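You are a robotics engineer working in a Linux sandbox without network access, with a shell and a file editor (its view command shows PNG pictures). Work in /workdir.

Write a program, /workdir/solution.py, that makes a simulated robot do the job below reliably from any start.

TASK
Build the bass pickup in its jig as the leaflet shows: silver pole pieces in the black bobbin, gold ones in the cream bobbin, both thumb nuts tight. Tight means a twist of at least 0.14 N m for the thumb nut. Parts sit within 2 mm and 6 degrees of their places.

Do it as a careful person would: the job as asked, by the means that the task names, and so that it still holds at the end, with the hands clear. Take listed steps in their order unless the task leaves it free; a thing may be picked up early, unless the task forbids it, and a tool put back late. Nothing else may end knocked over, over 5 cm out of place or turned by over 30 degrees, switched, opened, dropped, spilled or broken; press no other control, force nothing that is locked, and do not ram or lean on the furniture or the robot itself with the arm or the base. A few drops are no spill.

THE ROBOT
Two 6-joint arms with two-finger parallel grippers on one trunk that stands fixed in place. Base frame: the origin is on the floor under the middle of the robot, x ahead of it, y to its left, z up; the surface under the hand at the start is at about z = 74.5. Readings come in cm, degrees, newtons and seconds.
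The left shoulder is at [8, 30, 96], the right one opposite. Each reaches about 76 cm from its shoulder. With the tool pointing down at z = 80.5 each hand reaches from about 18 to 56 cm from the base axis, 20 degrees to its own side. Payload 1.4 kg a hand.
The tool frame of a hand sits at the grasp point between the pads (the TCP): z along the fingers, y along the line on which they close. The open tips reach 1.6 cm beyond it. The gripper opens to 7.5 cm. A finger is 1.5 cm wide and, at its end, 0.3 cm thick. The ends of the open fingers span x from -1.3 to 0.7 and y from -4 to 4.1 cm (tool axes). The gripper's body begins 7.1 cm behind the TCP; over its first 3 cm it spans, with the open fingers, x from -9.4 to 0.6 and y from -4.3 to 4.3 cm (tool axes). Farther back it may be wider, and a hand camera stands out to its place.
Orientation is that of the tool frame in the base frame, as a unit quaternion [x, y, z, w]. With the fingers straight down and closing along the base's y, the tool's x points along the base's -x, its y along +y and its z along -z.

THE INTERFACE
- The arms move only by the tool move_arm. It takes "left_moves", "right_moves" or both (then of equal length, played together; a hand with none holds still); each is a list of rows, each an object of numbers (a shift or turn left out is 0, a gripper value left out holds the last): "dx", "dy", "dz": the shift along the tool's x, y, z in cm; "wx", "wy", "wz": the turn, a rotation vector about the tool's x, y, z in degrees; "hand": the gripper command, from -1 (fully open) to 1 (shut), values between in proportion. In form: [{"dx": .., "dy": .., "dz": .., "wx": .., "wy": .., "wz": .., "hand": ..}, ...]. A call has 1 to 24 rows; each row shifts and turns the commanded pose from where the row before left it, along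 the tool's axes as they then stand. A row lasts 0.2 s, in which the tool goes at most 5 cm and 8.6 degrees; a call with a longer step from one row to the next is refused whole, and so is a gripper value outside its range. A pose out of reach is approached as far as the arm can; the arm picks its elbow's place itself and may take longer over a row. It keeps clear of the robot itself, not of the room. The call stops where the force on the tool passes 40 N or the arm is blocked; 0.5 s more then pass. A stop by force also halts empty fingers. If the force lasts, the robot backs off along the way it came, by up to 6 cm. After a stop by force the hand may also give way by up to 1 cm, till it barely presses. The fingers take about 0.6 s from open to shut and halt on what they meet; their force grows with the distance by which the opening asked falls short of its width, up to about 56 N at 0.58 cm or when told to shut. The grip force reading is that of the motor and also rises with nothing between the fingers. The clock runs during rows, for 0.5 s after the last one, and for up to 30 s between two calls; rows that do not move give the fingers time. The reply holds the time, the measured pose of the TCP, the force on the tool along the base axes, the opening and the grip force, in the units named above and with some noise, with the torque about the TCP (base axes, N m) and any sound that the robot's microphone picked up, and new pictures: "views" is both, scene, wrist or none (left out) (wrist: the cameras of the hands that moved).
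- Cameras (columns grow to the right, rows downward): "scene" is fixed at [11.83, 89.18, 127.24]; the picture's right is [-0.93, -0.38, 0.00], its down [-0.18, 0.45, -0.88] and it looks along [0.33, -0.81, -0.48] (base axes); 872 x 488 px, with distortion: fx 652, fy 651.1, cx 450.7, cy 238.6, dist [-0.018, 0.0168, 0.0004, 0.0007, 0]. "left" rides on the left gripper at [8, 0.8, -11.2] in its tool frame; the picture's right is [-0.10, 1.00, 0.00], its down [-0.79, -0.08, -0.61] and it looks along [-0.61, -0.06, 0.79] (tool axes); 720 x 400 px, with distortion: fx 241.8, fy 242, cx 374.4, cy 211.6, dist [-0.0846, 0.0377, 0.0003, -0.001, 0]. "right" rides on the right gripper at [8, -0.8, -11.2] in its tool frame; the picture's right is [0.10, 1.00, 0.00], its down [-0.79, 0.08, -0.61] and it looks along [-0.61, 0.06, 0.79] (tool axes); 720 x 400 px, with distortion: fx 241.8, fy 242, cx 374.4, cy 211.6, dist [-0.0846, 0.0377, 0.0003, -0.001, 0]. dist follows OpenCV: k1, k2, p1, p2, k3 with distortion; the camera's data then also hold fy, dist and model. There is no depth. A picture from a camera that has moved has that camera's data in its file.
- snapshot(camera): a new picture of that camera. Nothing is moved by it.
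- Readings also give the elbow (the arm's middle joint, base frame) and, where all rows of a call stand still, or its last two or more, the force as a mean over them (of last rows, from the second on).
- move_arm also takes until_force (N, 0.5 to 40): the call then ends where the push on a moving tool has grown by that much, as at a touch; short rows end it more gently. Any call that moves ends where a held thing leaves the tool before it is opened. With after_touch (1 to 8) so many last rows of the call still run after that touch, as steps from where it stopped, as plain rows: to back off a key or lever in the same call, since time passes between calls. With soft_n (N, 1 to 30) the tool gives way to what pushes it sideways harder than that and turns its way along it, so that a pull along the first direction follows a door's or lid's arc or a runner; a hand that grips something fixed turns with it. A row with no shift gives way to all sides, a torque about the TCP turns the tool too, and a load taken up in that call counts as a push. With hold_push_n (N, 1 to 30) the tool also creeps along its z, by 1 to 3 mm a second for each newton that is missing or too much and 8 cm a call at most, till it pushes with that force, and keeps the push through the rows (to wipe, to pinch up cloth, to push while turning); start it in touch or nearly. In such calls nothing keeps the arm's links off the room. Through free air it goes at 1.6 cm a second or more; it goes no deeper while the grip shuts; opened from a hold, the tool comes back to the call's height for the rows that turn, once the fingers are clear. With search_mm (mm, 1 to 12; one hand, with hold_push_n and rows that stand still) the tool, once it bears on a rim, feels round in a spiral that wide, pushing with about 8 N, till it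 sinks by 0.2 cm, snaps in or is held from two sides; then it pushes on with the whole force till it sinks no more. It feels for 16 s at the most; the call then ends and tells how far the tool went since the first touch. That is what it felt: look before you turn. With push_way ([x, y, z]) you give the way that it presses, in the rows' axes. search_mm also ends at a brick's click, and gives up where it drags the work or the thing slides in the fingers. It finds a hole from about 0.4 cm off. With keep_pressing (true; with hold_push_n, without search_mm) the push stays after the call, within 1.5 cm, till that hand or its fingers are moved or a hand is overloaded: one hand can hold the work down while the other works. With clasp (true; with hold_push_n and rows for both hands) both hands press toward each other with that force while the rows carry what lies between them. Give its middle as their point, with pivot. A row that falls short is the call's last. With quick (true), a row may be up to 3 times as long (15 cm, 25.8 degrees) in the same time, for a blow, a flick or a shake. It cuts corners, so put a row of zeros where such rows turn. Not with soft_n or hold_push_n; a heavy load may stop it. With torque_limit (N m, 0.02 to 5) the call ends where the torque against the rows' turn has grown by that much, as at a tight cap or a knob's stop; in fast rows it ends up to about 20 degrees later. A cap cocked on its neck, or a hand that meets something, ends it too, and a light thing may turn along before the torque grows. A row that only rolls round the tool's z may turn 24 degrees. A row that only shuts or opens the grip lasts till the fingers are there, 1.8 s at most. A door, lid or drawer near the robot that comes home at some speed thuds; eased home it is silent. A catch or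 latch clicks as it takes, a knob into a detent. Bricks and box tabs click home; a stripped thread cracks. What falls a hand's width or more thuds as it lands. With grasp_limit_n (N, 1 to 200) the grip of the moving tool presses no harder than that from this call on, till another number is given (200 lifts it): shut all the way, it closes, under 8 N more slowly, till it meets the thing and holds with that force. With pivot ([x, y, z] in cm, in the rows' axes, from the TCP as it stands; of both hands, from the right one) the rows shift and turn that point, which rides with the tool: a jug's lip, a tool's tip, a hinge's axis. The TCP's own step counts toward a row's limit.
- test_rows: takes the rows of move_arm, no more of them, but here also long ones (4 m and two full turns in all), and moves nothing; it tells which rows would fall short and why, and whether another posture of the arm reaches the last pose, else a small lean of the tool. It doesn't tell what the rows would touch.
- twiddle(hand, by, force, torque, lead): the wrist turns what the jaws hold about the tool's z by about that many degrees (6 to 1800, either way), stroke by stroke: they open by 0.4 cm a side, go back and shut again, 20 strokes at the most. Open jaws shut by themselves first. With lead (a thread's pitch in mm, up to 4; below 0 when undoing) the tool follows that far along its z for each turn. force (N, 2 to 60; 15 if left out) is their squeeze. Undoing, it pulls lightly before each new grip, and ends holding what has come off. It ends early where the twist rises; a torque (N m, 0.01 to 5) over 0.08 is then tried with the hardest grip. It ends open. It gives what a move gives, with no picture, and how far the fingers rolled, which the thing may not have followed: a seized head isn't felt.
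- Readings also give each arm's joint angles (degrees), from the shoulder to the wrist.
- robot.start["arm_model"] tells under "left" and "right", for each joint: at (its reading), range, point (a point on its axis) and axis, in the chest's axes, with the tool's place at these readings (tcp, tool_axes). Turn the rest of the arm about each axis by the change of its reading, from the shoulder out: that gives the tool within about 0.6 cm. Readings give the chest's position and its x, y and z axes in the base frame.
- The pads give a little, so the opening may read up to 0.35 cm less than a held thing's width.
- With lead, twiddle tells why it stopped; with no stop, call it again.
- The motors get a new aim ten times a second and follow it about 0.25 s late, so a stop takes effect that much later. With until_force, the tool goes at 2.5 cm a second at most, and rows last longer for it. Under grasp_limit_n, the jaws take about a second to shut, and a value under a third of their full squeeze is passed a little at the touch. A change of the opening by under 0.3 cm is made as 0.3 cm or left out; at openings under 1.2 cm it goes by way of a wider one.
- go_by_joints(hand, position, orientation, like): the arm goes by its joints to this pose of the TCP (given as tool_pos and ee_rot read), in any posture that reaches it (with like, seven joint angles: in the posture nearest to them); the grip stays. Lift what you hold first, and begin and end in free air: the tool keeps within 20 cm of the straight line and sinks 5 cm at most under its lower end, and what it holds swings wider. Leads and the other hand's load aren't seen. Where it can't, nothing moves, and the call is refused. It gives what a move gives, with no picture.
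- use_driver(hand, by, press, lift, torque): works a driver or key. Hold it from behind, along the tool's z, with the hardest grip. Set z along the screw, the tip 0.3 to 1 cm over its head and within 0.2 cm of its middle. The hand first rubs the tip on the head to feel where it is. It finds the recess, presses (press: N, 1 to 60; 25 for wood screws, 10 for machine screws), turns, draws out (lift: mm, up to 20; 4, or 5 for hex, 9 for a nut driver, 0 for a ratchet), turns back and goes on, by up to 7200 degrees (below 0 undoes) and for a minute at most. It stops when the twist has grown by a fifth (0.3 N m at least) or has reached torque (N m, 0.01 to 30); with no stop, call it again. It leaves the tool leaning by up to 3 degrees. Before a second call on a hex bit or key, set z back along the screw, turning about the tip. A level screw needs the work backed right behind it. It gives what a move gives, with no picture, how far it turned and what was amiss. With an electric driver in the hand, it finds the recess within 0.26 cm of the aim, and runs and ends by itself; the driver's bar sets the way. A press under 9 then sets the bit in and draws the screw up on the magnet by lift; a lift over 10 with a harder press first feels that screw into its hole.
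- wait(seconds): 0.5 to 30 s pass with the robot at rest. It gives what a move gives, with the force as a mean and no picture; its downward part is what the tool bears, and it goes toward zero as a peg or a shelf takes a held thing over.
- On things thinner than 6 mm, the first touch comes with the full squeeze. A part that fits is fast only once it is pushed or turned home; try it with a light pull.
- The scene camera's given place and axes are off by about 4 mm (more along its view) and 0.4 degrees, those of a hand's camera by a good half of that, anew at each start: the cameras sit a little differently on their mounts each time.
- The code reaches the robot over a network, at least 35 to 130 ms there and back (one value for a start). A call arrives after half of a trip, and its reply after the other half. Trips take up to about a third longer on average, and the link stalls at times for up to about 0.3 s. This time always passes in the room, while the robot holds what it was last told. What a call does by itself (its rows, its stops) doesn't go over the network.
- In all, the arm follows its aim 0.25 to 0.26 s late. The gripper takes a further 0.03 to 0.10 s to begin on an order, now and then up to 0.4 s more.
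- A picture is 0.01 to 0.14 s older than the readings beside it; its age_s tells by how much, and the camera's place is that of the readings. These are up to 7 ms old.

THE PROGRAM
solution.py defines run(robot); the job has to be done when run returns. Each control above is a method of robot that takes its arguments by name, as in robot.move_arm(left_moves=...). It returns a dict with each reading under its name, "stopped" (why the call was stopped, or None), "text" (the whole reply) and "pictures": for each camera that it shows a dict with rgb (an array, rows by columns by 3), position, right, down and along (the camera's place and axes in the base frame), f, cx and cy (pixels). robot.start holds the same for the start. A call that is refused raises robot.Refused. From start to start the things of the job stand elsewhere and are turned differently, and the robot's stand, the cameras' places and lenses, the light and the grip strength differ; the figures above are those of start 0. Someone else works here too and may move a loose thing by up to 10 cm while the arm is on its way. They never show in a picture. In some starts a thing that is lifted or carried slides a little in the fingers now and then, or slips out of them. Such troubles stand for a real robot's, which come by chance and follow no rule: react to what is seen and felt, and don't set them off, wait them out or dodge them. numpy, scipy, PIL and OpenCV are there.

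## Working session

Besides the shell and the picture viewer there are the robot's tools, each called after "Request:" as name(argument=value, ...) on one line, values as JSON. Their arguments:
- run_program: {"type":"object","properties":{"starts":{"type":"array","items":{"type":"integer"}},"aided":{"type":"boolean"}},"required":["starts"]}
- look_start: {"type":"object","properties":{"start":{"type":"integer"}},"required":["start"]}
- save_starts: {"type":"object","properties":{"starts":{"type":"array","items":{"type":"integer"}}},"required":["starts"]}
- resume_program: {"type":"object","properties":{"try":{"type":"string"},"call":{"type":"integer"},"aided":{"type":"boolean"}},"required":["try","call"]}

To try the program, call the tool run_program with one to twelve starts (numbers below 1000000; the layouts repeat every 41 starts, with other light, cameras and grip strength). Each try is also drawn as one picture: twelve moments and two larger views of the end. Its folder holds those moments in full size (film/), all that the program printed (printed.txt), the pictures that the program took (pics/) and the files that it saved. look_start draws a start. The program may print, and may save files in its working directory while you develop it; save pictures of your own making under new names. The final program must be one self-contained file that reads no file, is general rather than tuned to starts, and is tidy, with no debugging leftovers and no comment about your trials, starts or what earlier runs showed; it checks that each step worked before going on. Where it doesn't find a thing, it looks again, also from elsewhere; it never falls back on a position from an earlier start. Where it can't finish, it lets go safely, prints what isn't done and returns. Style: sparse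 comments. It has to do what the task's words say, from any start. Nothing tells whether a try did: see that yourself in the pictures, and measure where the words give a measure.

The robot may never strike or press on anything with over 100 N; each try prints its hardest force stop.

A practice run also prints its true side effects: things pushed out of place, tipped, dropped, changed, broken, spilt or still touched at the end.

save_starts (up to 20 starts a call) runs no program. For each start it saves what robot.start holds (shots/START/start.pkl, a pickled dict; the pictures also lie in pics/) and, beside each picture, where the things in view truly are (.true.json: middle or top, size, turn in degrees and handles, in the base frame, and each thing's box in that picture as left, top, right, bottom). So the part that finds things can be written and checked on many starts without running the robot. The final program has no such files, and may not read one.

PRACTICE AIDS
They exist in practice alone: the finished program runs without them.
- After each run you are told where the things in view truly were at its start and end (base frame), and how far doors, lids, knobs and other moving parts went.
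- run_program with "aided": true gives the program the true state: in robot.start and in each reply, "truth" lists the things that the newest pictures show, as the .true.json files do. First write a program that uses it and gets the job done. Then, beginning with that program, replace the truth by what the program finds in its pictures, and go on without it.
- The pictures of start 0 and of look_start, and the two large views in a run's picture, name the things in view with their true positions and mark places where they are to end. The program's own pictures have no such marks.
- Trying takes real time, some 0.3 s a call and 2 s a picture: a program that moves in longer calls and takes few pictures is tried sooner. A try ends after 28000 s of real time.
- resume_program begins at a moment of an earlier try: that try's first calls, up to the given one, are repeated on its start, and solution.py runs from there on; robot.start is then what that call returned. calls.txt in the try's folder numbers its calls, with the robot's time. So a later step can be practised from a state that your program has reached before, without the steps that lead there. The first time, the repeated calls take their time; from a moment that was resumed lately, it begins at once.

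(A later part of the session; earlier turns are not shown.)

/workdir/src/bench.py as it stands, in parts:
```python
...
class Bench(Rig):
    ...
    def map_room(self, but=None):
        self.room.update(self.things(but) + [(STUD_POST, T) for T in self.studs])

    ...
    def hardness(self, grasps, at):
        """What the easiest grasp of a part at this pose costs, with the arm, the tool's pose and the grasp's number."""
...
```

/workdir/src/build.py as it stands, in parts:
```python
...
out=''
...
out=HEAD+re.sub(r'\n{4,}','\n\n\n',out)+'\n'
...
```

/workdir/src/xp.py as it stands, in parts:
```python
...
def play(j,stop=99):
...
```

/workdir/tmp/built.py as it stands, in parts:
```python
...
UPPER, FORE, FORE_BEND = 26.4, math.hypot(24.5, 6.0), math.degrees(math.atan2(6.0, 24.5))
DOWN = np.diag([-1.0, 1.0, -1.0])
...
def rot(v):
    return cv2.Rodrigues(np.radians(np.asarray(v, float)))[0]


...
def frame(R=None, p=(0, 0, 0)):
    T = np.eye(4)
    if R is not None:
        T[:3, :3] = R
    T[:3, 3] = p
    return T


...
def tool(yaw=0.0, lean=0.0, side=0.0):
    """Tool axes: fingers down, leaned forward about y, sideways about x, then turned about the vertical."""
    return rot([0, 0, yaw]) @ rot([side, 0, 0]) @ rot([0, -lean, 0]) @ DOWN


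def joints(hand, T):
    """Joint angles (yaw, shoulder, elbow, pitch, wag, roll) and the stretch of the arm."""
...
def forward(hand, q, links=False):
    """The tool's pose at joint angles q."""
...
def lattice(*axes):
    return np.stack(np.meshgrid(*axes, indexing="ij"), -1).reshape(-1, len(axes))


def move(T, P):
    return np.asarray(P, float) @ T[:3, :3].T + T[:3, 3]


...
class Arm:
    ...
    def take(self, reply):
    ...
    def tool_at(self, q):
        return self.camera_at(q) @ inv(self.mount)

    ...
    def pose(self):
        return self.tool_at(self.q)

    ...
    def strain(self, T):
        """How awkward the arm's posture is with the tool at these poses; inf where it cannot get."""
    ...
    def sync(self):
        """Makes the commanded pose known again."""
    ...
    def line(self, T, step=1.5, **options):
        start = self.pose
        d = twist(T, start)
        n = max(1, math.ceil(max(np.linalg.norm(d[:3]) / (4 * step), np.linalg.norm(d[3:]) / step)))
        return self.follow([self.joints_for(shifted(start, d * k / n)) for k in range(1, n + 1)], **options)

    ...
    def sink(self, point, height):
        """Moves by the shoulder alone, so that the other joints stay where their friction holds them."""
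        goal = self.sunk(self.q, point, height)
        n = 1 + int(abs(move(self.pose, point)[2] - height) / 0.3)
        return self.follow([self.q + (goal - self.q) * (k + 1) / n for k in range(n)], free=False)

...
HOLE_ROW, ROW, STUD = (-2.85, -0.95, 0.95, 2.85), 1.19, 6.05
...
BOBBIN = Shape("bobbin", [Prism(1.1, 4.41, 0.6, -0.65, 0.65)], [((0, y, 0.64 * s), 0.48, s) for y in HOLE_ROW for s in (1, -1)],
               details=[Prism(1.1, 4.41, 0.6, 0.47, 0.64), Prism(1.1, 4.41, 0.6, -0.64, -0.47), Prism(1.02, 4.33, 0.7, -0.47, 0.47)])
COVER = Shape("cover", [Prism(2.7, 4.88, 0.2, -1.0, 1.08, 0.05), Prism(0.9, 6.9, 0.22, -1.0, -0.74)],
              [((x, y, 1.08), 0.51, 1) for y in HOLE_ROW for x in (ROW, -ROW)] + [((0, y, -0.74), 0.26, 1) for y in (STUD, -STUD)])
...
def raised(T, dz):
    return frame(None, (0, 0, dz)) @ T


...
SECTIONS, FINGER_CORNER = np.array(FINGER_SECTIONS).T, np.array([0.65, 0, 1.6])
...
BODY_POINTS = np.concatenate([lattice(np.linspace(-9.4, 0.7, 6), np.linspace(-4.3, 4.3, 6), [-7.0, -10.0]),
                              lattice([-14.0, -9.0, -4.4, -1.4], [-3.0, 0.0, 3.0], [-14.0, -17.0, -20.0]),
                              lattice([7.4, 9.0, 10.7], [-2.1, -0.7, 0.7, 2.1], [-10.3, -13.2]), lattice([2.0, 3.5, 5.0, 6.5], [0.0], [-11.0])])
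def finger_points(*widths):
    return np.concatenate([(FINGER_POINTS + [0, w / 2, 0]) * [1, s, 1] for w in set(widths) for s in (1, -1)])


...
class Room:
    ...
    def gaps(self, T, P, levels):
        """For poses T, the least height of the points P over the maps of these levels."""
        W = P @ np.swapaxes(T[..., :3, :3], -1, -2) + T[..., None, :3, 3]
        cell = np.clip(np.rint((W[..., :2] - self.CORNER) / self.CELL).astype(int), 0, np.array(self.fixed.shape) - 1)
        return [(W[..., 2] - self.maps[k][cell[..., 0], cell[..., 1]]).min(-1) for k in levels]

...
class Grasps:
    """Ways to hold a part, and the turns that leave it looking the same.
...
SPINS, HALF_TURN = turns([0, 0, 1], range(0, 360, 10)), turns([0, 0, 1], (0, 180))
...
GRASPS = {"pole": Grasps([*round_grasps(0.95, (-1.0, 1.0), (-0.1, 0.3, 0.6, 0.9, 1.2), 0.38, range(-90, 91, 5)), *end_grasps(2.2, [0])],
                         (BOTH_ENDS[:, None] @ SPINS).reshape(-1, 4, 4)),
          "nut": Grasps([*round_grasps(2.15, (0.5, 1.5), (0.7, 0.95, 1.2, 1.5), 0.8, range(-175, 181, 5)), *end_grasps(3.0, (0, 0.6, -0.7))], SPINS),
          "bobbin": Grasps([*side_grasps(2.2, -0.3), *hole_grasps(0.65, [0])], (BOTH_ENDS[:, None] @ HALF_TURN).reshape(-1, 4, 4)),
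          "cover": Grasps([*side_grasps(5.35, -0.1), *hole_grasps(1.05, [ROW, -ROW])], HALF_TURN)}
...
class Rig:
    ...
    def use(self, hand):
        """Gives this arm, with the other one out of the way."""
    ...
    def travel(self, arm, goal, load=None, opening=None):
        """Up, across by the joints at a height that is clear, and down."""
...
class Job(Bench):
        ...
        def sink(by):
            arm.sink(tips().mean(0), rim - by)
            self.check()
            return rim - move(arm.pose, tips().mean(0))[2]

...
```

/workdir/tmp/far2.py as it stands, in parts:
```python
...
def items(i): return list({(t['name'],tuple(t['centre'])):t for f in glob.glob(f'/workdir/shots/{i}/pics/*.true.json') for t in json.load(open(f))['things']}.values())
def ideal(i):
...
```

```bash
cd /workdir; ls runs | awk -F_ '{a[$1]=a[$1]" "substr($2,6)} END{for(k in a) print k":"a[k]}' | sort | tail -40 | tr '\n' ';'; echo; ls tmp | tr '\n' ' '; du -sh runs; df -h /workdir | tail -1; grep -l "^push" runs/0[56]*/log.txt | while read f; do echo $f $(grep -c "^push" $f) $(grep -c "<<<.*True" $f); done
```

```text
026: 1 10 15 19 21 25 29 33 35 4 40 8;027: 1 21 23 29 40 8;028: 0;029: 0 5;030: 0;031: 0;032: 0;033: 0;034: 0;035: 0;036: 0;037: 0;038: 0;039: 0;040: 0;041: 0;042: 0;043: 0;044: 0;045: 0;046: 0 4 7;047: 0;048: 0;049: 0;050: 0;051: 0;052: 0;053: 0 1 2 8;054: 8;055: 8;056: 0 1 2 24;057: 0 1 2 24;058: 1 10 21 25 29 31 36 4;059: 23 25 29 33 4 6;060: 19 25 27 33 38 6;061: 43 45 47 56 59 60 64 74;062: 106 108 109 110 116 117 120 85 87 89 92 98;063: 104 112 119 121 122 127 130 147 91 93 95 99;064: 112;065: 1000 1001 1002 1003 1004 1005 1006 1007 1008 1009 1010 1011;
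a.png a.py a.txt aimstat.py b.png b.txt ba.py be.py bm.py built.py c.png cache.py col.py col2.py col3.py det.py dragstat.py e1.py e2.py e3.py e4.py e5.py e6.py e7.py e8.py e9.py ed.py err.py err2.py f1.py f1.txt f2.py f2.txt f3.py far.py far2.py far3.py felt.py fr.py hard.py heldfit.py hn.py hy.py inst.pkl known_1.pkl known_10.pkl known_15.pkl known_19.pkl known_21.pkl known_23.pkl known_25.pkl known_29.pkl known_33.pkl known_35.pkl known_4.pkl known_40.pkl known_8.pkl lag.py lag2.py m.png nutcases.pkl nutq.py nutt.py o1 o2 ov.py p.py pl.py q.py r1.py r2.py r3.py reach.py routes.py seat.npy seat.py shirt.py shirt2.py side.py sv.py t1.py t2.py t_board.py t_fit.py t_kal.py tab.py tr.py tune.py ud.py vv.py why.py 18G	runs
/dev/vda        252G   20G   62G  24% /
runs/059_start23/log.txt 8 0
runs/059_start25/log.txt 8 0
runs/059_start29/log.txt 5 0
runs/059_start33/log.txt 8 0
runs/059_start4/log.txt 8 0
runs/059_start6/log.txt 8 0
runs/060_start19/log.txt 3 0
runs/060_start25/log.txt 7 0
runs/060_start27/log.txt 2 1
runs/060_start33/log.txt 2 0
runs/060_start38/log.txt 4 1
runs/060_start6/log.txt 12 0
runs/061_start45/log.txt 4 13
runs/061_start47/log.txt 5 13
runs/061_start59/log.txt 2 13
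runs/061_start60/log.txt 2 12
runs/061_start64/log.txt 5 13
runs/061_start74/log.txt 13 13
runs/062_start106/log.txt 10 0
runs/062_start109/log.txt 2 13
runs/062_start110/log.txt 1 13
runs/062_start120/log.txt 2 13
runs/062_start87/log.txt 1 13
runs/062_start89/log.txt 1 11
runs/063_start127/log.txt 6 13
```

```bash
cd /workdir; for r in 059_start25 060_start25 061_start64 061_start74 061_start45; do echo == $r; grep -E "^push|push to|^found bobbin" runs/$r/log.txt | sed 's/  */ /g' | cut -c1-170 | head -22; done
```

```text
== 059_start25
found bobbin [8.29 9.84 0.67] [ 0.01 -0.01 1. ] 0.63 TRUE[-0.09 -0.04 -0.07] t0 y-43 #44
found bobbin [-13. 35.08 -0.27] [-0.01 0.02 1. ] -0.72 TRUE[-0. -0.08 -0.03] t0 y-52 #44
found bobbin [8.26 9.86 0.69] [-0. -0. 1.] 1.03 TRUE[-0.06 -0.06 -0.09] t0 y-43 #49
push bobbin [8.26 9.86 0.69] yaw -42 gain 7.8 left [-0.23 24.39 0.67] 22 [-0.28 0.78 -0.56] [-9.48 14.71] 1.0
 push to [-0.18 0.18 -0.34 0.06 -0.45 -0.15] [ -0.56 51.03 105.19 -27.8 -29.61 -91.7 ] TRUE[ 8.33 -14.39 -0.07] t0 y-40 #62
found bobbin [8.11 9.99 0.66] [ 0.01 -0.01 1. ] 0.69 TRUE[-0.01 0.01 -0.06] t0 y-40 #67
push bobbin [8.11 9.99 0.66] yaw -40 gain 6.6 left [-0.31 13.14 0.64] 63 [-0.28 0.78 -0.56] [-12.8 2.27] 1.0
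 push to [-0.28 0.23 -0.44 -0.15 -0.03 -0.13] [-15.48 49.99 109.12 -34.7 -16.7 -80.9 ] TRUE[ 8.21 -3.14 -0.04] t0 y-38 #76
found bobbin [ 7.98 10.05 0.67] [ 0. -0. 1.] 0.62 TRUE[-0.08 -0.05 -0.07] t0 y-38 #81
push bobbin [ 7.98 10.05 0.67] yaw -37 gain 4.5 left [ 5.79 10.67 0.66] 2 [-0.14 -0.82 -0.56] [-4.03 2.21] 0.0
 push to [-0.24 -1.06 -0.16 0.31 -0.14 0.67] [ -9.89 68.49 68.66 -15.57 -5.11 77.1 ] TRUE[ 1.91 -0.27 -0.06] t0 y-32 #89
found bobbin [ 7.75 10.43 0.64] [-0.01 0.01 1. ] 0.85 TRUE[-0.05 -0.03 -0.04] t0 y-32 #94
push bobbin [ 7.75 10.43 0.64] yaw -32 gain 3.6 left [-1.51 24.63 0.63] 26 [-0.28 0.78 -0.56] [-10.17 14.24] 1.0
 push to [-0.06 0.25 -0.15 -0.06 -0.07 -0.24] [ 0.01 49.2 109.76 -30.41 -29.49 -91.8 ] TRUE[-11.49 10.37 -0.93] t0 y-52 #104
found bobbin [ 7.55 10.61 0.66] [ 0.01 -0.01 1. ] 0.63 TRUE[-0.05 -0.01 -0.06] t0 y-29 #109
push bobbin [ 7.55 10.61 0.66] yaw -29 gain 2.2 left [-0.23 14.58 0.63] 61 [-0.27 -0.74 -0.62] [-11.66 2.86] 1.0
 push to [ 0.11 0.1 -0.22 -0.07 -0.14 -0.19] [-14.59 48.8 106.52 -26.49 15.3 82.9 ] TRUE[ 7.63 -3.88 -0.03] t0 y-26 #118
found bobbin [ 7.43 10.69 0.66] [0. 0. 1.] 0.58 TRUE[-0.03 0.01 -0.06] t0 y-26 #123
push bobbin [ 7.43 10.69 0.66] yaw -26 gain -0.5 left [ 5.91 10.8 0.65] 13 [-0.14 -0.82 -0.56] [-4.38 1.38] 0.0
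 push to [-0.27 -0.92 0.14 0.37 -0.21 0.58] [-15.33 65.4 74.94 -16.48 17.59 93. ] TRUE[ 0.99 0. -0.05] t0 y-20 #131
found bobbin [ 6.99 10.85 0.64] [-0.01 0.01 1. ] 0.88 TRUE[-0.09 -0.05 -0.04] t0 y-20 #136
push bobbin [ 6.99 10.85 0.64] yaw -19 gain 3.2 left [-1.32 24.71 0.62] 25 [-0.51 0.6 -0.62] [-9.02 13.82] 1.0
== 060_start25
found bobbin [8.25 9.85 0.69] [ 0.01 -0.01 1. ] 0.52 TRUE[-0.05 -0.05 -0.09] t0 y-43 #44
found bobbin [-13.01 35.07 -0.27] [-0. 0.01 1. ] -0.67 TRUE[ 0.01 -0.07 -0.03] t0 y-52 #44
found bobbin [8.28 9.9 0.66] [ 0.01 -0.01 1. ] 0.82 TRUE[-0.08 -0.1 -0.06] t0 y-43 #57
push bobbin [8.28 9.9 0.66] yaw -42 gain -3.6 left [8.58 8.16 0.63] -64 [-0. -0.83 -0.56] [ 1.6 -2.62] 0.0
 push to [ 0.36 -0.09 0.08 0.02 0.21 -0.18] [-15.46 74.13 60.55 -11.07 12.88 98.79] TRUE[ 0.62 0.54 -0.03] t0 y-62 #68
found bobbin [9.18 8.71 0.66] [ 0.01 -0.02 1. ] 0.53 TRUE[ 0.02 -0.01 -0.06] t0 y-62 #75
push bobbin [9.18 8.71 0.66] yaw -63 gain -6.8 left [10.8 7.97 0.63] -41 [-0.27 -0.74 -0.62] [ 2.12 -2.22] 0.0
 push to [ 0.19 -0.08 0.26 0.13 0.66 -0.1 ] [-13.88 76.27 48.93 1.33 -3.81 67.29] TRUE[-0.7 -0.37 -0.03] t0 y-50 #83
found bobbin [10.13 7.57 0.66] [ 0.02 -0.02 1. ] 0.55 TRUE[-0.03 0.03 -0.06] t0 y-50 #90
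push bobbin [10.13 7.57 0.66] yaw -50 gain -4.3 left [11.77 9.29 0.61] -58 [-0.24 0.65 -0.72] [1.71 2.55] 0.0
 push to [-0.22 -0.16 -0.79 -0.08 -0.85 0.07] [-21.16 81.4 31.1 22.9 -11.69 -81.3 ] TRUE[-0.47 -0.59 -0.01] t0 y-50 #102
found bobbin [11.37 8.77 0.65] [ 0.02 -0.01 1. ] 0.60 TRUE[-0.07 -0.07 -0.05] t0 y-50 #110
push bobbin [11.37 8.77 0.65] yaw -50 gain -3.1 left [13.01 10.47 0.61] -58 [-0.27 0.74 -0.62] [1.73 2.54] 0.0
 push to [-0.51 -0.46 -1.05 -0.09 -1.03 0.23] [-15.74 79. 41.68 10.78 -27.9 -93. ] TRUE[-0.51 -0.77 -0.01] t0 y-50 #119
found bobbin [12.5 9.73 0.65] [ 0.02 -0.01 1. ] 0.66 TRUE[-0. -0.03 -0.05] t0 y-50 #126
push bobbin [12.5 9.73 0.65] yaw -50 gain -3.0 left [13.17 9.13 0.61] -26 [-0.14 -0.82 -0.56] [ 1.98 -2.38] 0.0
 push to [ 0.2 0.04 -0.12 -0.02 -0.04 -0.11] [-14.38 82.25 41.39 -1.02 -3.58 77.8 ] TRUE[-0.17 0.17 -0.01] t0 y-23 #134
found bobbin [13.05 9.28 0.66] [ 0.02 -0. 1. ] 0.66 TRUE[-0.05 0.02 -0.06] t0 y-23 #142
push bobbin [13.05 9.28 0.66] yaw -24 gain -inf
found bobbin [13.04 9.31 0.67] [ 0.02 -0. 1. ] 0.61 TRUE[-0.04 -0.01 -0.07] t0 y-23 #155
push bobbin [13.04 9.31 0.67] yaw -24 gain -inf
== 061_start64
found bobbin [-11.52 32. 0.48] [0.07 0.18 0.98] -0.45 TRUE[0.02 0. 0.02] t10 y3 #47
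found bobbin [15.55 3.44 -0.21] [ 0.04 -0. 1. ] 0.52 TRUE[-0.05 -0.04 -0.09] t0 y-3 #47
found bobbin [15.55 3.43 -0.23] [ 0.04 -0.01 1. ] 0.58 TRUE[-0.05 -0.03 -0.07] t0 y-3 #62
push bobbin [15.55 3.43 -0.23] yaw -3 gain 33.5 left [15.71 23.43 -0.29] -0 [-0.28 0.78 -0.56] [14.65 6.16] [-0.02 20. ] 1.0
 push to [-0.1 -0.95 -1.01 0.24 -0.84 0.39] [ -0.4 71.58 63.25 -10.73 -12.3 -78.5 ] TRUE[ 0.29 -1.33 0.09] t0 y-3 #72
found bobbin [16.03 22.13 -0.21] [0.06 0. 1. ] 0.99 TRUE[-0.03 -0.03 -0.09] t0 y-3 #83
push bobbin [16.03 22.13 -0.21] yaw -3 gain 20.5 left [15.11 28.04 -0.29] 4 [-0.28 0.78 -0.56] [15.18 22.52] [-1.08 5.91] 1.0
 push to [-0.1 -0.9 -0.11 0.22 -0.21 0.39] [ -3.48 74.48 56.95 -7.47 11.83 -62.1 ] TRUE[ 0.09 -0.54 -0.01] t0 y-2 #91
found bobbin [15.21 27.5 -0.23] [ 0.05 -0. 1. ] 0.83 TRUE[-0.01 0. -0.07] t0 y-2 #98
push bobbin [15.21 27.5 -0.23] yaw -3 gain 20.3 left [14.46 34.15 -0.29] 25 [-0. 0.69 -0.72] [14.86 21.81] [1.39 7.88] 0.0
 push to [ 0.16 -0.77 -0.4 0.25 -0.66 0.27] [ 1.38 82.84 34.12 19.01 -7.41 -98.4 ] TRUE[ 0.44 -0.65 -0.01] t0 y13 #108
found bobbin [14.84 33.61 -0.23] [0.05 0.01 1. ] 0.86 TRUE[-0.04 -0.01 -0.07] t0 y12 #117
push bobbin [14.84 33.61 -0.23] yaw 12 gain 18.8 left [ 5.05 35.96 -0.29] 82 [-0.51 -0.6 -0.62] [13.47 35.99] [-12.03 -0.01] 1.0
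 push to [ 0.42 -1.65 -0.04 0.6 -0.21 0.64] [ 6.18 50.79 99.42 -16.39 30.5 76.4 ] TRUE[ 1.05 -0.16 -0.01] t0 y79 #125
found bobbin [ 6.08 35.8 -0.2 ] [0.01 0.06 1. ] 0.80 TRUE[ 0.02 -0. -0.1 ] t0 y79 #137
push bobbin [ 6.08 35.8 -0.2 ] yaw 79 gain 13.4 left [-5.73 37.93 -0.26] 80 [-0.59 0. -0.81] [ 2.87 36.23] [-11.82 2.05] 1.0
 push to [-0.06 -0.73 -0.08 0.45 0.07 0.34] [ 15.71 38.47 109.73 -4.08 3.11 3.7 ] TRUE[ 0.53 -0.03 0.06] t0 y79 #145
found bobbin [-5.24 37.9 -0.23] [0.01 0.06 1. ] 0.84 TRUE[ 0.04 0. -0.07] t0 y79 #154
found bobbin [13.67 29.43 1.11] [1. 0.02 0. ] 1.21 TRUE[-25.17 2.57 -0.61] t10 y4 #194
found bobbin [-11.45 32.05 0.66] [0.01 0.09 1. ] -0.62 TRUE[-0.05 -0.05 -0.16] t10 y4 #208
== 061_start74
found bobbin [-12.8 7.61 0.64] [ 0. -0.02 1. ] -0.71 TRUE[ 0. -0.01 -0.04] t0 y-66 #43
found bobbin [14.52 13.36 0.48] [ 0.56 -0.05 0.83] 0.03 TRUE[ 0.18 -0.06 -0.18] t37 y-6 #43
found bobbin [14.71 13.34 0.24] [ 0.57 -0.06 0.82] 0.19 TRUE[-0.01 -0.04 0.06] t37 y-6 #59
push bobbin [14.71 13.34 0.24] yaw -5 gain 27.4 left [14.78 25.33 -0.29] -1 [-0.28 0.78 -0.56] [14.07 14.13] [-0.37 12.04] 1.0
 push to [-0.06 -1.13 0.08 0.28 -0.24 0.55] [ -5.26 71.38 63.42 -9.79 -7.79 -74.3 ] TRUE[ 0.62 -1.63 -0.01] t0 y-7 #68
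found bobbin [15.4 23.71 -0.2 ] [ 0.06 -0. 1. ] 0.82 TRUE[-0. -0.01 -0.1 ] t0 y-7 #79
push bobbin [15.4 23.71 -0.2 ] yaw -8 gain 22.8 left [15.13 33.09 -0.28] -4 [-0. 0.79 -0.62] [14.48 18.02] [ 0. 10.] 0.0
 push to [ 0.11 0.05 -0.08 0.06 -0.08 -0.01] [ -6.89 77. 52.75 0.27 5.69 -84.71] TRUE[ 0.57 -0.29 -0.02] t0 y-2 #88
found bobbin [15.72 32.82 -0.2 ] [0.06 0. 1. ] 0.77 TRUE[-0.02 -0.02 -0.1 ] t0 y-2 #99
push bobbin [15.72 32.82 -0.2 ] yaw -2 gain 17.4 left [ 2.93 33.04 -0.28] -85 [-0.27 -0.74 -0.62] [14.86 35.4 ] [-15.8 -2.78] 1.0
 push to [-0.15 -0.26 0.17 0.06 0.2 0.02] [ -2.72 47.69 110.33 -19.59 32.4 100.8 ] TRUE[12.07 -0.14 -0.02] t0 y12 #108
found bobbin [15.03 32.98 -0.17] [0.05 0. 1. ] 0.70 TRUE[-0.03 -0.08 -0.13] t0 y12 #118
found bobbin [15.05 32.98 -0.22] [0.05 0.01 1. ] 0.75 TRUE[-0.05 -0.08 -0.08] t0 y12 #123
push bobbin [15.05 32.98 -0.22] yaw 12 gain 14.2 left [ 5.49 33.65 -0.29] -89 [-0.27 -0.74 -0.62] [13.47 35.5 ] [-11.85 -2.09] 1.0
 push to [-0.11 -0.17 -0.18 0.06 0.02 0.07] [ -1.73 50.97 102.76 -15.92 31.49 99.6 ] TRUE[ 8.51 -0.75 -0.01] t0 y20 #132
found bobbin [13.98 32.95 -0.22] [0.05 0.01 1. ] 0.72 TRUE[ 0.02 -0.05 -0.08] t0 y20 #144
found bobbin [13.99 32.95 -0.22] [0.04 0.01 1. ] 0.67 TRUE[ 0.01 -0.05 -0.08] t0 y20 #149
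push bobbin [13.99 32.95 -0.22] yaw 20 gain 15.4 left [ 4.06 33.59 -0.27] -88 [-0.27 -0.74 -0.62] [12.03 35.37] [-11.84 -2.09] 1.0
 push to [-0.02 -0.27 0.04 0.08 -0. 0.03] [ -2.1 49.08 107.16 -18.32 32. 100. ] TRUE[ 9.54 -0.49 -0.03] t0 y29 #157
found bobbin [13.58 33.1 -0.19] [0.05 0.02 1. ] 0.72 TRUE[ 0.02 0. -0.11] t0 y29 #167
found bobbin [13.6 33.1 -0.23] [0.04 0.02 1. ] 0.74 TRUE[ 0. -0. -0.07] t0 y29 #172
push bobbin [13.6 33.1 -0.23] yaw 29 gain 11.0 left [-4.96 35.5 -0.3 ] 89 [-0.74 0. -0.67] [11.49 35.6 ] [-20.03 -0.01] 1.0
== 061_start45
found bobbin [-22.62 13.58 -0.25] [-0. -0. 1.] -0.73 TRUE[ 0.02 -0.08 -0.05] t0 y-16 #47
found bobbin [15.41 9.66 -0.2 ] [ 0.03 -0. 1. ] 0.50 TRUE[-0.01 -0.06 -0.1 ] t0 y-1 #47
found bobbin [15.39 9.64 -0.24] [ 0.04 -0.01 1. ] 0.69 TRUE[ 0.01 -0.04 -0.06] t0 y-1 #62
push bobbin [15.39 9.64 -0.24] yaw -0 gain 27.4 left [15.39 25.64 -0.32] -0 [-0.28 0.78 -0.56] [14.33 10.47] [-0.03 16.01] 1.0
 push to [ 0.12 -0.99 -0.58 0.14 -0.54 0.4 ] [ -0.36 72.02 62.71 -9.39 -11.41 -81.9 ] TRUE[ 0.31 -2.94 0.02] t0 y1 #71
found bobbin [15.75 22.72 -0.21] [ 0.04 -0. 1. ] 0.66 TRUE[-0.05 -0.02 -0.09] t0 y1 #84
push bobbin [15.75 22.72 -0.21] yaw 1 gain 19.2 left [15.43 34.7 -0.27] 7 [-0.51 -0.6 -0.62] [14.97 20.17] [-0.03 12. ] 1.0
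 push to [-0.02 -0.41 -0.1 0.18 -0.25 0.54] [ 9.66 82.89 32.58 13.88 -6.91 40.8 ] TRUE[-1.13 -1.5 -0.03] t0 y37 #93
found bobbin [14.26 33.26 -0.19] [0.04 0.02 1. ] 0.88 TRUE[ 0.04 -0.06 -0.11] t0 y37 #107
push bobbin [14.26 33.26 -0.19] yaw 37 gain 18.0 left [-5.09 37.27 -0.25] 77 [-0.48 -0.57 -0.67] [12.92 33.81] [-19.72 3.46] 1.0
 push to [ 0.11 -0.04 0.17 0.12 -0.01 -0.11] [ 13.15 40.5 120.68 -25.41 17.18 61.8 ] TRUE[16.39 -3.17 -0.05] t0 y52 #119
found bobbin [11.27 34.09 -0.17] [0.02 0.02 1. ] 0.78 TRUE[ 0.03 0.01 -0.13] t0 y52 #129
found bobbin [11.3 34.12 -0.23] [-0.01 -0.01 1. ] 0.79 TRUE[-0. -0.02 -0.07] t0 y52 #134
push bobbin [11.3 34.12 -0.23] yaw 52 gain 17.9 left [-2.11 35.75 -0.26] 88 [-0.45 -0.53 -0.72] [ 8.36 35.58] [-13.99 0. ] 1.0
 push to [ 0.24 -0.98 -0.07 0.42 -0.21 0.46] [ 8.13 40.97 113.1 -11.2 25.71 75. ] TRUE[ 0.71 -0.45 -0.04] t0 y81 #142
found bobbin [-1.43 35.32 -0.21] [0.01 0.06 1. ] 0.80 TRUE[ 0.03 -0.02 -0.09] t0 y81 #152
found bobbin [-22.59 13.56 -0.3 ] [-0.02 0.01 1. ] -0.75 TRUE[-0.01 -0.06 -0. ] t0 y-16 #195
```

```bash
cd /workdir/tmp; cat > wall.py <<'E'
from far2 import *
def wall_grasps(hole, heading, reach, slants):
    for lean, slant, side in lattice([-25,*range(25, 56, 5)], slants, (1, -1)):
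        slope, tilt = math.tan(math.radians(lean)), rot([-side * slant, 0, 0])
        depth = min(0.4, 0.95 / abs(slope + 1 / slope))
        corner = np.array([depth * (slope - 1 / slope) / 2, 0.3 * side, 0]) - depth * tilt[:, 2]
        R, width = tilt @ tool(0, lean), round((reach - 0.3) / tilt[1, 1] + 0.4*math.tan(math.radians(slant)), 1)
        c=FINGER_CORNER if lean>0 else np.array([-.6,0,1.6])
        yield frame(rot([0, 0, heading]), hole) @ frame(rot([0,0,90-90*side])) @ frame(R, corner - R @ (c - [0, side * width / 2, 0])), width, 4 * (0.4 - depth) + slant / 20, tool(0, lean).T @ [0, 0, 0.9]
W={'bobbin':{'end':Grasps([*wall_grasps((0,2.85,.65),0,1.56,(0,12,24))],GRASPS['bobbin'].alike),
             'side':Grasps([g for y in HOLE_ROW for g in wall_grasps((0,y,.65),90,1.1,(0,18,34))],GRASPS['bobbin'].alike)},
   'cover':{'end':Grasps([g for x in (ROW,-ROW) for g in wall_grasps((x,2.85,1.05),0,2.03,(0,15,30))],HALF_TURN),
             'side':Grasps([g for y in HOLE_ROW for g in wall_grasps((-ROW,y,1.05),90,1.51,(0,20,40))],HALF_TURN)}}
if __name__=='__main__':
  for i in (4,6,13,18,19,23,24,25,27,29,33,38):
    j=ideal(i)
    for p in j.parts:
        if p.pose is None or p.shape not in (BOBBIN,COVER) or abs(p.pose[2,2])<.5: continue
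        j.map_room(p); c=j.hardness(GRASPS[p.shape.name],p.pose)[0]
        if c>4:
            print(i,p.shape.name,p.pose[:3,3].round(1),'%.1f'%c,end=' ')
            for k,g in W[p.shape.name].items():
                c,arm,T,n=j.hardness(g,p.pose); print(k,'%.1f'%c,*([joints(arm.hand,j.board@T)[0][4:].round(),joints(arm.hand,j.board@T)[1].round(1),g.widths[n]] if c<14 else []),end=' | ')
            print()
E
python wall.py
```

```text
4 cover [  8.9 -15.    1. ] 6.1 end 2.6 [14. 65.] 45.5 2.2 | side 2.3 [  2. -30.] 47.1 1.4 | 
4 bobbin [15.4  9.6 -0.3] 14.0 end 14.0 | side 14.0 | 
6 bobbin [11.7  3.6  0.6] 14.0 end 14.0 | side 14.0 | 
13 bobbin [12.8  9.8  0.6] 5.2 end 1.1 [12. 37.] 45.9 1.4 | side 1.5 [-14. -54.] 46.1 1.0 | 
18 bobbin [ 9.7 10.9  0.6] 14.0 end 5.5 [-26. -45.] 49.4 1.4 | side 3.9 [22. 46.] 47.9 1.0 | 
19 bobbin [14.3 15.6  0.3] 14.0 end 14.0 | side 14.0 | 
23 bobbin [15.5  3.4 -0.3] 14.0 end 14.0 | side 14.0 | 
24 bobbin [12.4  9.   0.6] 7.4 end 14.0 | side 3.6 [ -3. -30.] 48.5 1.0 | 
25 bobbin [8.2 9.8 0.6] 14.0 end 14.0 | side 14.0 | 
27 bobbin [11.2 -0.9  0.6] 14.0 end 5.9 [29. 57.] 50.4 1.4 | side 3.5 [ -5. -36.] 48.7 1.0 | 
29 cover [ 11.9 -17.5   1. ] 14.0 end 7.0 [8. 7.] 50.8 1.7 | side 7.2 [-19. -83.] 48.9 1.9 | 
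29 bobbin [14.3 17.7  0.4] 14.0 end 14.0 | side 14.0 | 
33 cover [12.4 -4.9  1. ] 14.0 end 7.4 [  7. -39.] 50.4 2.2 | side 5.7 [12. 65.] 46.5 1.9 | 
33 bobbin [14.7 13.3  0.3] 14.0 end 14.0 | side 14.0 | 
38 bobbin [12.7  2.9  0.6] 14.0 end 14.0 | side 7.2 [  17. -112.] 50.9 1.0 | 
```

```bash
cd /workdir/tmp; cat > wall2.py <<'E'
from wall import *
for i,shift in ((25,0),(6,0),(4,0),(4,12),(23,20),(38,0)):
    j=ideal(i)
    for p in j.parts:
        if p.pose is None or p.shape is not BOBBIN or p.pose[0,3]<5: continue
        p.pose[1,3]+=shift
        j.map_room(p); print(i,p.pose[:3,3])
        for k,g in W['bobbin'].items():
            T=(p.pose@g.alike[:,None]@g.poses); n=np.indices(T.shape[:2])[1]; on=T[...,2,2]<-.3; T,n=T[on],n[on]
            arm=j.arms['left']; s=arm.strain(T); q,d=joints('left',j.board@T)
            tight,=j.room.gaps(T,finger_points(1.3,2.0),[0]); body,=j.room.gaps(T,BODY_POINTS,[2]); b0,=j.room.gaps(T,BODY_POINTS,[0])
            for m in [m for m in np.argsort(-body) if d[m]<51.3][:4]: print('  ',k,'lean %.0f'%np.degrees(np.arccos(-T[m,2,2])),'wag roll',q[m,4:].round(),'str %.1f'%d[m],'tight %.2f body %.2f %.2f'%(tight[m],body[m],b0[m]),g.widths[n[m]])
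E
python wall2.py
```

```text
25 [8.2 9.8 0.6]
   end lean 28 wag roll [ -0. 152.] str 51.0 tight -1.59 body 3.04 3.04 1.4
   end lean 34 wag roll [ 10. 149.] str 49.2 tight -1.84 body 1.77 2.47 1.6
   end lean 46 wag roll [  4. -31.] str 50.9 tight -1.76 body 1.33 1.90 1.6
   end lean 46 wag roll [ -9. -25.] str 50.9 tight -1.34 body 0.76 0.76 1.4
   side lean 41 wag roll [ 9. 69.] str 50.2 tight -1.42 body 4.28 4.53 1.2
   side lean 41 wag roll [ 8. 68.] str 51.1 tight -0.11 body 3.96 4.65 1.2
   side lean 44 wag roll [15. 70.] str 49.6 tight -1.48 body 2.99 3.79 1.2
   side lean 44 wag roll [14. 68.] str 50.4 tight -0.14 body 2.97 3.76 1.2
6 [11.7  3.6  0.6]
   end lean 34 wag roll [  -1. -134.] str 49.1 tight -0.10 body 0.27 0.97 1.6
   end lean 46 wag roll [ 8. 43.] str 50.2 tight 0.03 body -0.17 0.83 1.6
   end lean 50 wag roll [12. 43.] str 49.0 tight 0.03 body -1.40 -0.30 1.6
   end lean 51 wag roll [24. 37.] str 50.3 tight 0.44 body -2.07 -1.53 1.4
   side lean 41 wag roll [  2. -56.] str 51.0 tight -0.11 body 2.35 2.35 1.2
   side lean 44 wag roll [ -3. -57.] str 49.9 tight -0.14 body 2.03 2.03 1.2
   side lean 44 wag roll [ -2. -56.] str 51.2 tight -0.14 body 2.03 2.03 1.2
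   side lean 47 wag roll [ -9. -58.] str 48.9 tight -0.14 body 1.69 2.66 1.2
4 [15.4  9.6 -0.3]
   end lean 51 wag roll [-2. 14.] str 51.2 tight 0.44 body -0.67 -0.67 1.4
   end lean 54 wag roll [-12.  21.] str 50.8 tight 0.03 body -1.24 -1.24 1.6
   end lean 55 wag roll [8. 6.] str 50.2 tight 0.85 body -1.99 -1.46 1.3
   end lean 56 wag roll [-1. 14.] str 49.7 tight 0.44 body -2.00 -2.00 1.4
4 [15.4 21.6 -0.3]
   end lean 50 wag roll [-1. -1.] str 50.7 tight 0.85 body -0.10 -0.10 1.3
   end lean 50 wag roll [4. 4.] str 51.0 tight 0.85 body -0.10 -0.10 1.3
   end lean 51 wag roll [-11.   6.] str 50.8 tight 0.44 body -0.67 -0.67 1.4
   end lean 54 wag roll [-21.  14.] str 51.1 tight 0.03 body -1.24 -1.24 1.6
23 [15.5 23.4 -0.3]
   end lean 50 wag roll [1. 1.] str 50.7 tight 0.85 body -0.10 -0.10 1.3
   end lean 50 wag roll [-4. -4.] str 51.0 tight 0.85 body -0.10 -0.10 1.3
   end lean 51 wag roll [11. -6.] str 50.9 tight 0.44 body -0.67 -0.67 1.4
   end lean 54 wag roll [ 21. -14.] str 51.2 tight 0.03 body -1.24 -1.24 1.6
38 [12.7  2.9  0.6]
   end lean 34 wag roll [ -14. -155.] str 49.3 tight 0.06 body 2.36 2.57 1.6
   end lean 28 wag roll [  -3. -158.] str 50.6 tight 0.48 body 1.67 2.61 1.4
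   end lean 46 wag roll [-9. 26.] str 51.1 tight 0.03 body -0.07 1.54 1.6
   end lean 46 wag roll [ 4. 21.] str 50.6 tight 0.44 body -0.64 -0.16 1.4
   side lean 44 wag roll [-20. -75.] str 49.6 tight -0.14 body 3.71 3.71 1.2
   side lean 41 wag roll [-14. -74.] str 49.9 tight -0.11 body 3.31 3.77 1.2
   side lean 44 wag roll [-18. -74.] str 50.1 tight -0.14 body 2.87 3.12 1.2
   side lean 47 wag roll [-25. -76.] str 49.3 tight -0.14 body 2.71 2.71 1.2
```

```bash
cd /workdir; cat > src/ex.py <<'E'
from xp import *
def ex1(j):
    arm=j.use('left')
    q=np.array([0,60,50,10,0,0.]); j.travel(arm,arm.tool_at(q),opening=2.)
    for bend in (22,19,16,13,10,7,4,1):
        q[2]=FORE_BEND+bend; T=forward('left',q)
        st=arm.play([T]); print('move',bend,'%.2f'%joints('left',T)[1],arm.q,st,[l for l in arm.reply['text'].split('\n') if 'short' in l or 'reach' in l])
    for bend in (22,16,13,10,7,4,1):
        q[2]=FORE_BEND+bend; T=forward('left',q)
        try:
            arm.take(j.robot.go_by_joints(hand='left',position=T[:3,3].tolist(),orientation=Rotation.from_matrix(T[:3,:3]).as_quat().tolist())); print('joints',bend,arm.q)
        except j.robot.Refused as e: print(bend,e)
    arm.sync()
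    for lean,roll,width in ((58,0,5),(66,0,5),(66,40,1.5),(66,-40,1.5),(74,75,0),(74,-90,0),(74,90,1.5),(66,110,0)):
        R=rot([0,-lean,0])@DOWN@rot([0,0,roll]); P=np.r_[BODY_POINTS,finger_points(width)]; low=P[(P@R.T)[:,2].argmin()]
        T=frame(R,np.array([-1,20,0])-R@low)
        if T[0,3]>13: T[0,3]=13
        j.travel(arm,raised(T,2.5),opening=width); out=[]
        for h in np.arange(2.0,-2.1,-.4):
            arm.sink(low,h); out.append('%.1f:%.2f'%(h,move(arm.pose,low)[2]))
            if move(arm.pose,low)[2]>h+.9: break
        print(lean,roll,low,'lean %.1f'%np.degrees(np.arccos(-arm.pose[2,2])),move(arm.pose,low)[:2],*out); arm.line(raised(T,4))
def do(f,j):
    try: f(j)
    except Exception: traceback.print_exc(file=sys.stdout)
E
./go "from ex import do,ex1; do(ex1,restore(robot,'/workdir/runs/063_start112/s12.state'))"
```

```text
(no output)
```

Request:
resume_program(try="063_start112", call=727, aided=true)

```text
start 112: the program ran to its end; ended at 1161 s after 130 calls; force stops 0; side effects: none; picture: runs/066_start112/film.png
truly, at the start (base frame, cm): wound bobbin middle [33.5, 26.1, 75.7], turned -125.0 degrees; pole piece middle [38.5, 45.6, 76.5], turned 27.0 degrees; pole piece middle [43.0, 6.7, 76.5], turned -25.0 degrees; pole piece middle [38.6, 49.7, 75.6], turned -53.0 degrees; pole piece middle [45.7, 28.4, 76.5], turned -85.0 degrees; wound bobbin middle [53.6, 24.8, 76.0], turned 3.0 degrees; pole piece middle [29.6, 6.6, 75.6], turned 69.0 degrees; pole piece middle [25.8, 6.3, 75.6], turned 19.0 degrees; pole piece middle [37.2, 3.1, 76.5], turned -17.0 degrees; pole piece middle [31.2, 35.5, 75.6], turned -38.0 degrees; bass pickup cover middle [58.7, 8.6, 76.4], turned 100.0 degrees;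 thumb nut middle [38.5, -19.9, 75.6], turned 30.0 degrees; thumb nut middle [40.2, 15.9, 76.5], turned -50.0 degrees; pickup baseplate middle [49.5, 15.0, 78.2], turned -90.0 degrees; pickup kit board middle [49.5, 15.0, 76.1], turned -90.0 degrees; yellow band t-shirt middle [51.2, 65.8, 78.0], its own corners (two of the hem, then the upper outer ends) [[55.4, 68.4, 74.6], [51.5, 64.7, 74.6], [39.9, 68.5, 74.6], [48.2, 69.4, 74.6]], the middle of its top edge [48.1, 67.9, 80.3], 16% lying open
truly, at the end (base frame, cm): wound bobbin middle [48.2, 14.9, 78.3], turned -91.0 degrees; pole piece middle [48.2, 14.0, 78.8], turned 174.0 degrees; pole piece middle [48.3, 17.7, 78.8], turned -145.0 degrees; pole piece middle [48.2, 15.8, 78.8], turned -169.0 degrees; pole piece middle [48.2, 12.1, 78.8], turned -170.0 degrees; wound bobbin middle [50.6, 14.8, 78.3], turned -91.0 degrees; pole piece middle [50.6, 13.9, 78.8], turned 159.0 degrees; pole piece middle [50.7, 17.7, 78.8], turned 101.0 degrees; pole piece middle [50.7, 15.8, 78.8], turned 5.0 degrees; pole piece middle [50.6, 12.0, 78.8], turned -124.0 degrees; bass pickup cover middle [49.4, 14.9, 78.7], turned 89.0 degrees; thumb nut middle [38.5, -19.9, 75.6], turned 30.0 degrees; thumb nut middle [49.4, 8.8, 79.5], turned 113.0 degrees; yellow band t-shirt middle [51.2, 65.8, 78.0], its own corners (two of the hem, then the upper outer ends) [[55.4, 68.4, 74.6], [51.5, 64.7, 74.6], [39.9, 68.5, 74.6], [48.2, 69.4, 74.6]], the middle of its top edge [48.1, 67.9, 80.3], 16% lying open; pickup baseplate middle [49.4, 14.9, 78.2], turned -91.0 degrees; pickup kit board middle [49.4, 14.9, 76.1], turned -90.0 degrees
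```

```bash
cd /workdir; cat runs/066*/log.txt | cut -c1-260
```

```text
  short [ 0.31  0.09  2.03  2.83 -0.2   0.4 ] [-0.31 59.91 47.97  7.17  0.2  -0.4 ]
move 22 50.68 [-0.28 59.09 36.97  8.68  0.3  -0.3 ] None []
move 19 50.92 [-0.3  59.08 32.7  10.1   0.3  -0.1 ] None []
move 16 51.12 [-0.29 59.26 30.69  9.76  0.3  -0.1 ] None []
move 13 51.29 [-0.19 59.01 27.92  9.72  0.4  -0.1 ] None []
move 10 51.43 [ 0.4  59.87 25.18  9.39  0.3  -0.2 ] None []
move 7 51.53 [ 0.48 60.54 19.89 10.52  0.3  -0.1 ] None []
move 4 51.59 [ 0.31 59.07 21.7   8.23  0.4  -0.1 ] None []
move 1 51.62 [ 0.31 58.95 18.68  8.31  0.3  -0.1 ] None []
joints 22 [-0.17 60.17 35.47  9.68  0.01 -0.  ]
joints 16 [-0.09 59.38 30.28  9.69  0.1  -0.  ]
joints 13 [-0.04 59.29 28.07  9.27  0.09  0.  ]
joints 10 [ 0.17 59.69 24.98  9.58  0.19  0.  ]
joints 7 [ 0.53 60.23 19.52 10.91  0.11 -0.1 ]
joints 4 [ 0.21 60.33 16.9  10.67  0.   -0.  ]
joints 1 [-0.09 59.48 16.79  9.6   0.1  -0.  ]
58 0 [ 10.7  -2.1 -10.3] lean 54.3 [-2.55 19.71] 2.0:2.24 1.6:1.58 1.2:1.31 0.8:0.83 0.4:0.34 0.0:-0.00 -0.4:-0.41 -0.8:-0.79 -1.2:-0.92 -1.6:-1.13 -2.0:-1.41
66 0 [ 10.7  -2.1 -10.3] lean 59.9 [-2.94 19.65] 2.0:2.16 1.6:1.61 1.2:1.13 0.8:0.82 0.4:0.35 0.0:-0.08 -0.4:-0.50 -0.8:-0.92 -1.2:-1.18 -1.6:-1.39 -2.0:-1.58
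66 40 [ 10.7  -2.1 -10.3] lean 60.1 [-3.06 20.39] 2.0:1.87 1.6:1.55 1.2:1.05 0.8:0.69 0.4:0.36 0.0:-0.07 -0.4:-0.43 -0.8:-0.85 -1.2:-1.25 -1.6:-1.44 -2.0:-1.58
66 -40 [ 10.7   2.1 -10.3] lean 60.8 [-2.85 19.23] 2.0:1.89 1.6:1.62 1.2:1.08 0.8:0.71 0.4:0.32 0.0:-0.09 -0.4:-0.47 -0.8:-0.88 -1.2:-1.23 -1.6:-1.46 -2.0:-1.60
74 75 [ 0.7 -4.3 -7. ] lean 72.3 [-2.44 20.24] 2.0:1.88 1.6:1.35 1.2:1.04 0.8:0.70 0.4:0.45 0.0:-0.03 -0.4:-0.47 -0.8:-0.73 -1.2:-0.79 -1.6:-0.82 -2.0:-0.88
74 -90 [-1.32  4.3  -7.  ] lean 73.3 [-2.2  19.39] 2.0:2.05 1.6:1.44 1.2:1.17 0.8:0.73 0.4:0.30 0.0:-0.23 -0.4:-0.28 -0.8:-0.35 -1.2:-0.37 -1.6:-0.39
74 90 [-1.32 -4.3  -7.  ] lean 72.7 [-2.37 20.18] 2.0:1.75 1.6:1.52 1.2:1.18 0.8:0.65 0.4:0.16 0.0:-0.04 -0.4:-0.30 -0.8:-0.34 -1.2:-0.36 -1.6:-0.43
66 110 [-9.4 -4.3 -7. ] lean 62.9 [-2.13 19.24] 2.0:2.10 1.6:1.50 1.2:1.29 0.8:0.83 0.4:0.28 0.0:-0.07 -0.4:-0.41 -0.8:-0.46 -1.2:-0.51 -1.6:-0.54
```

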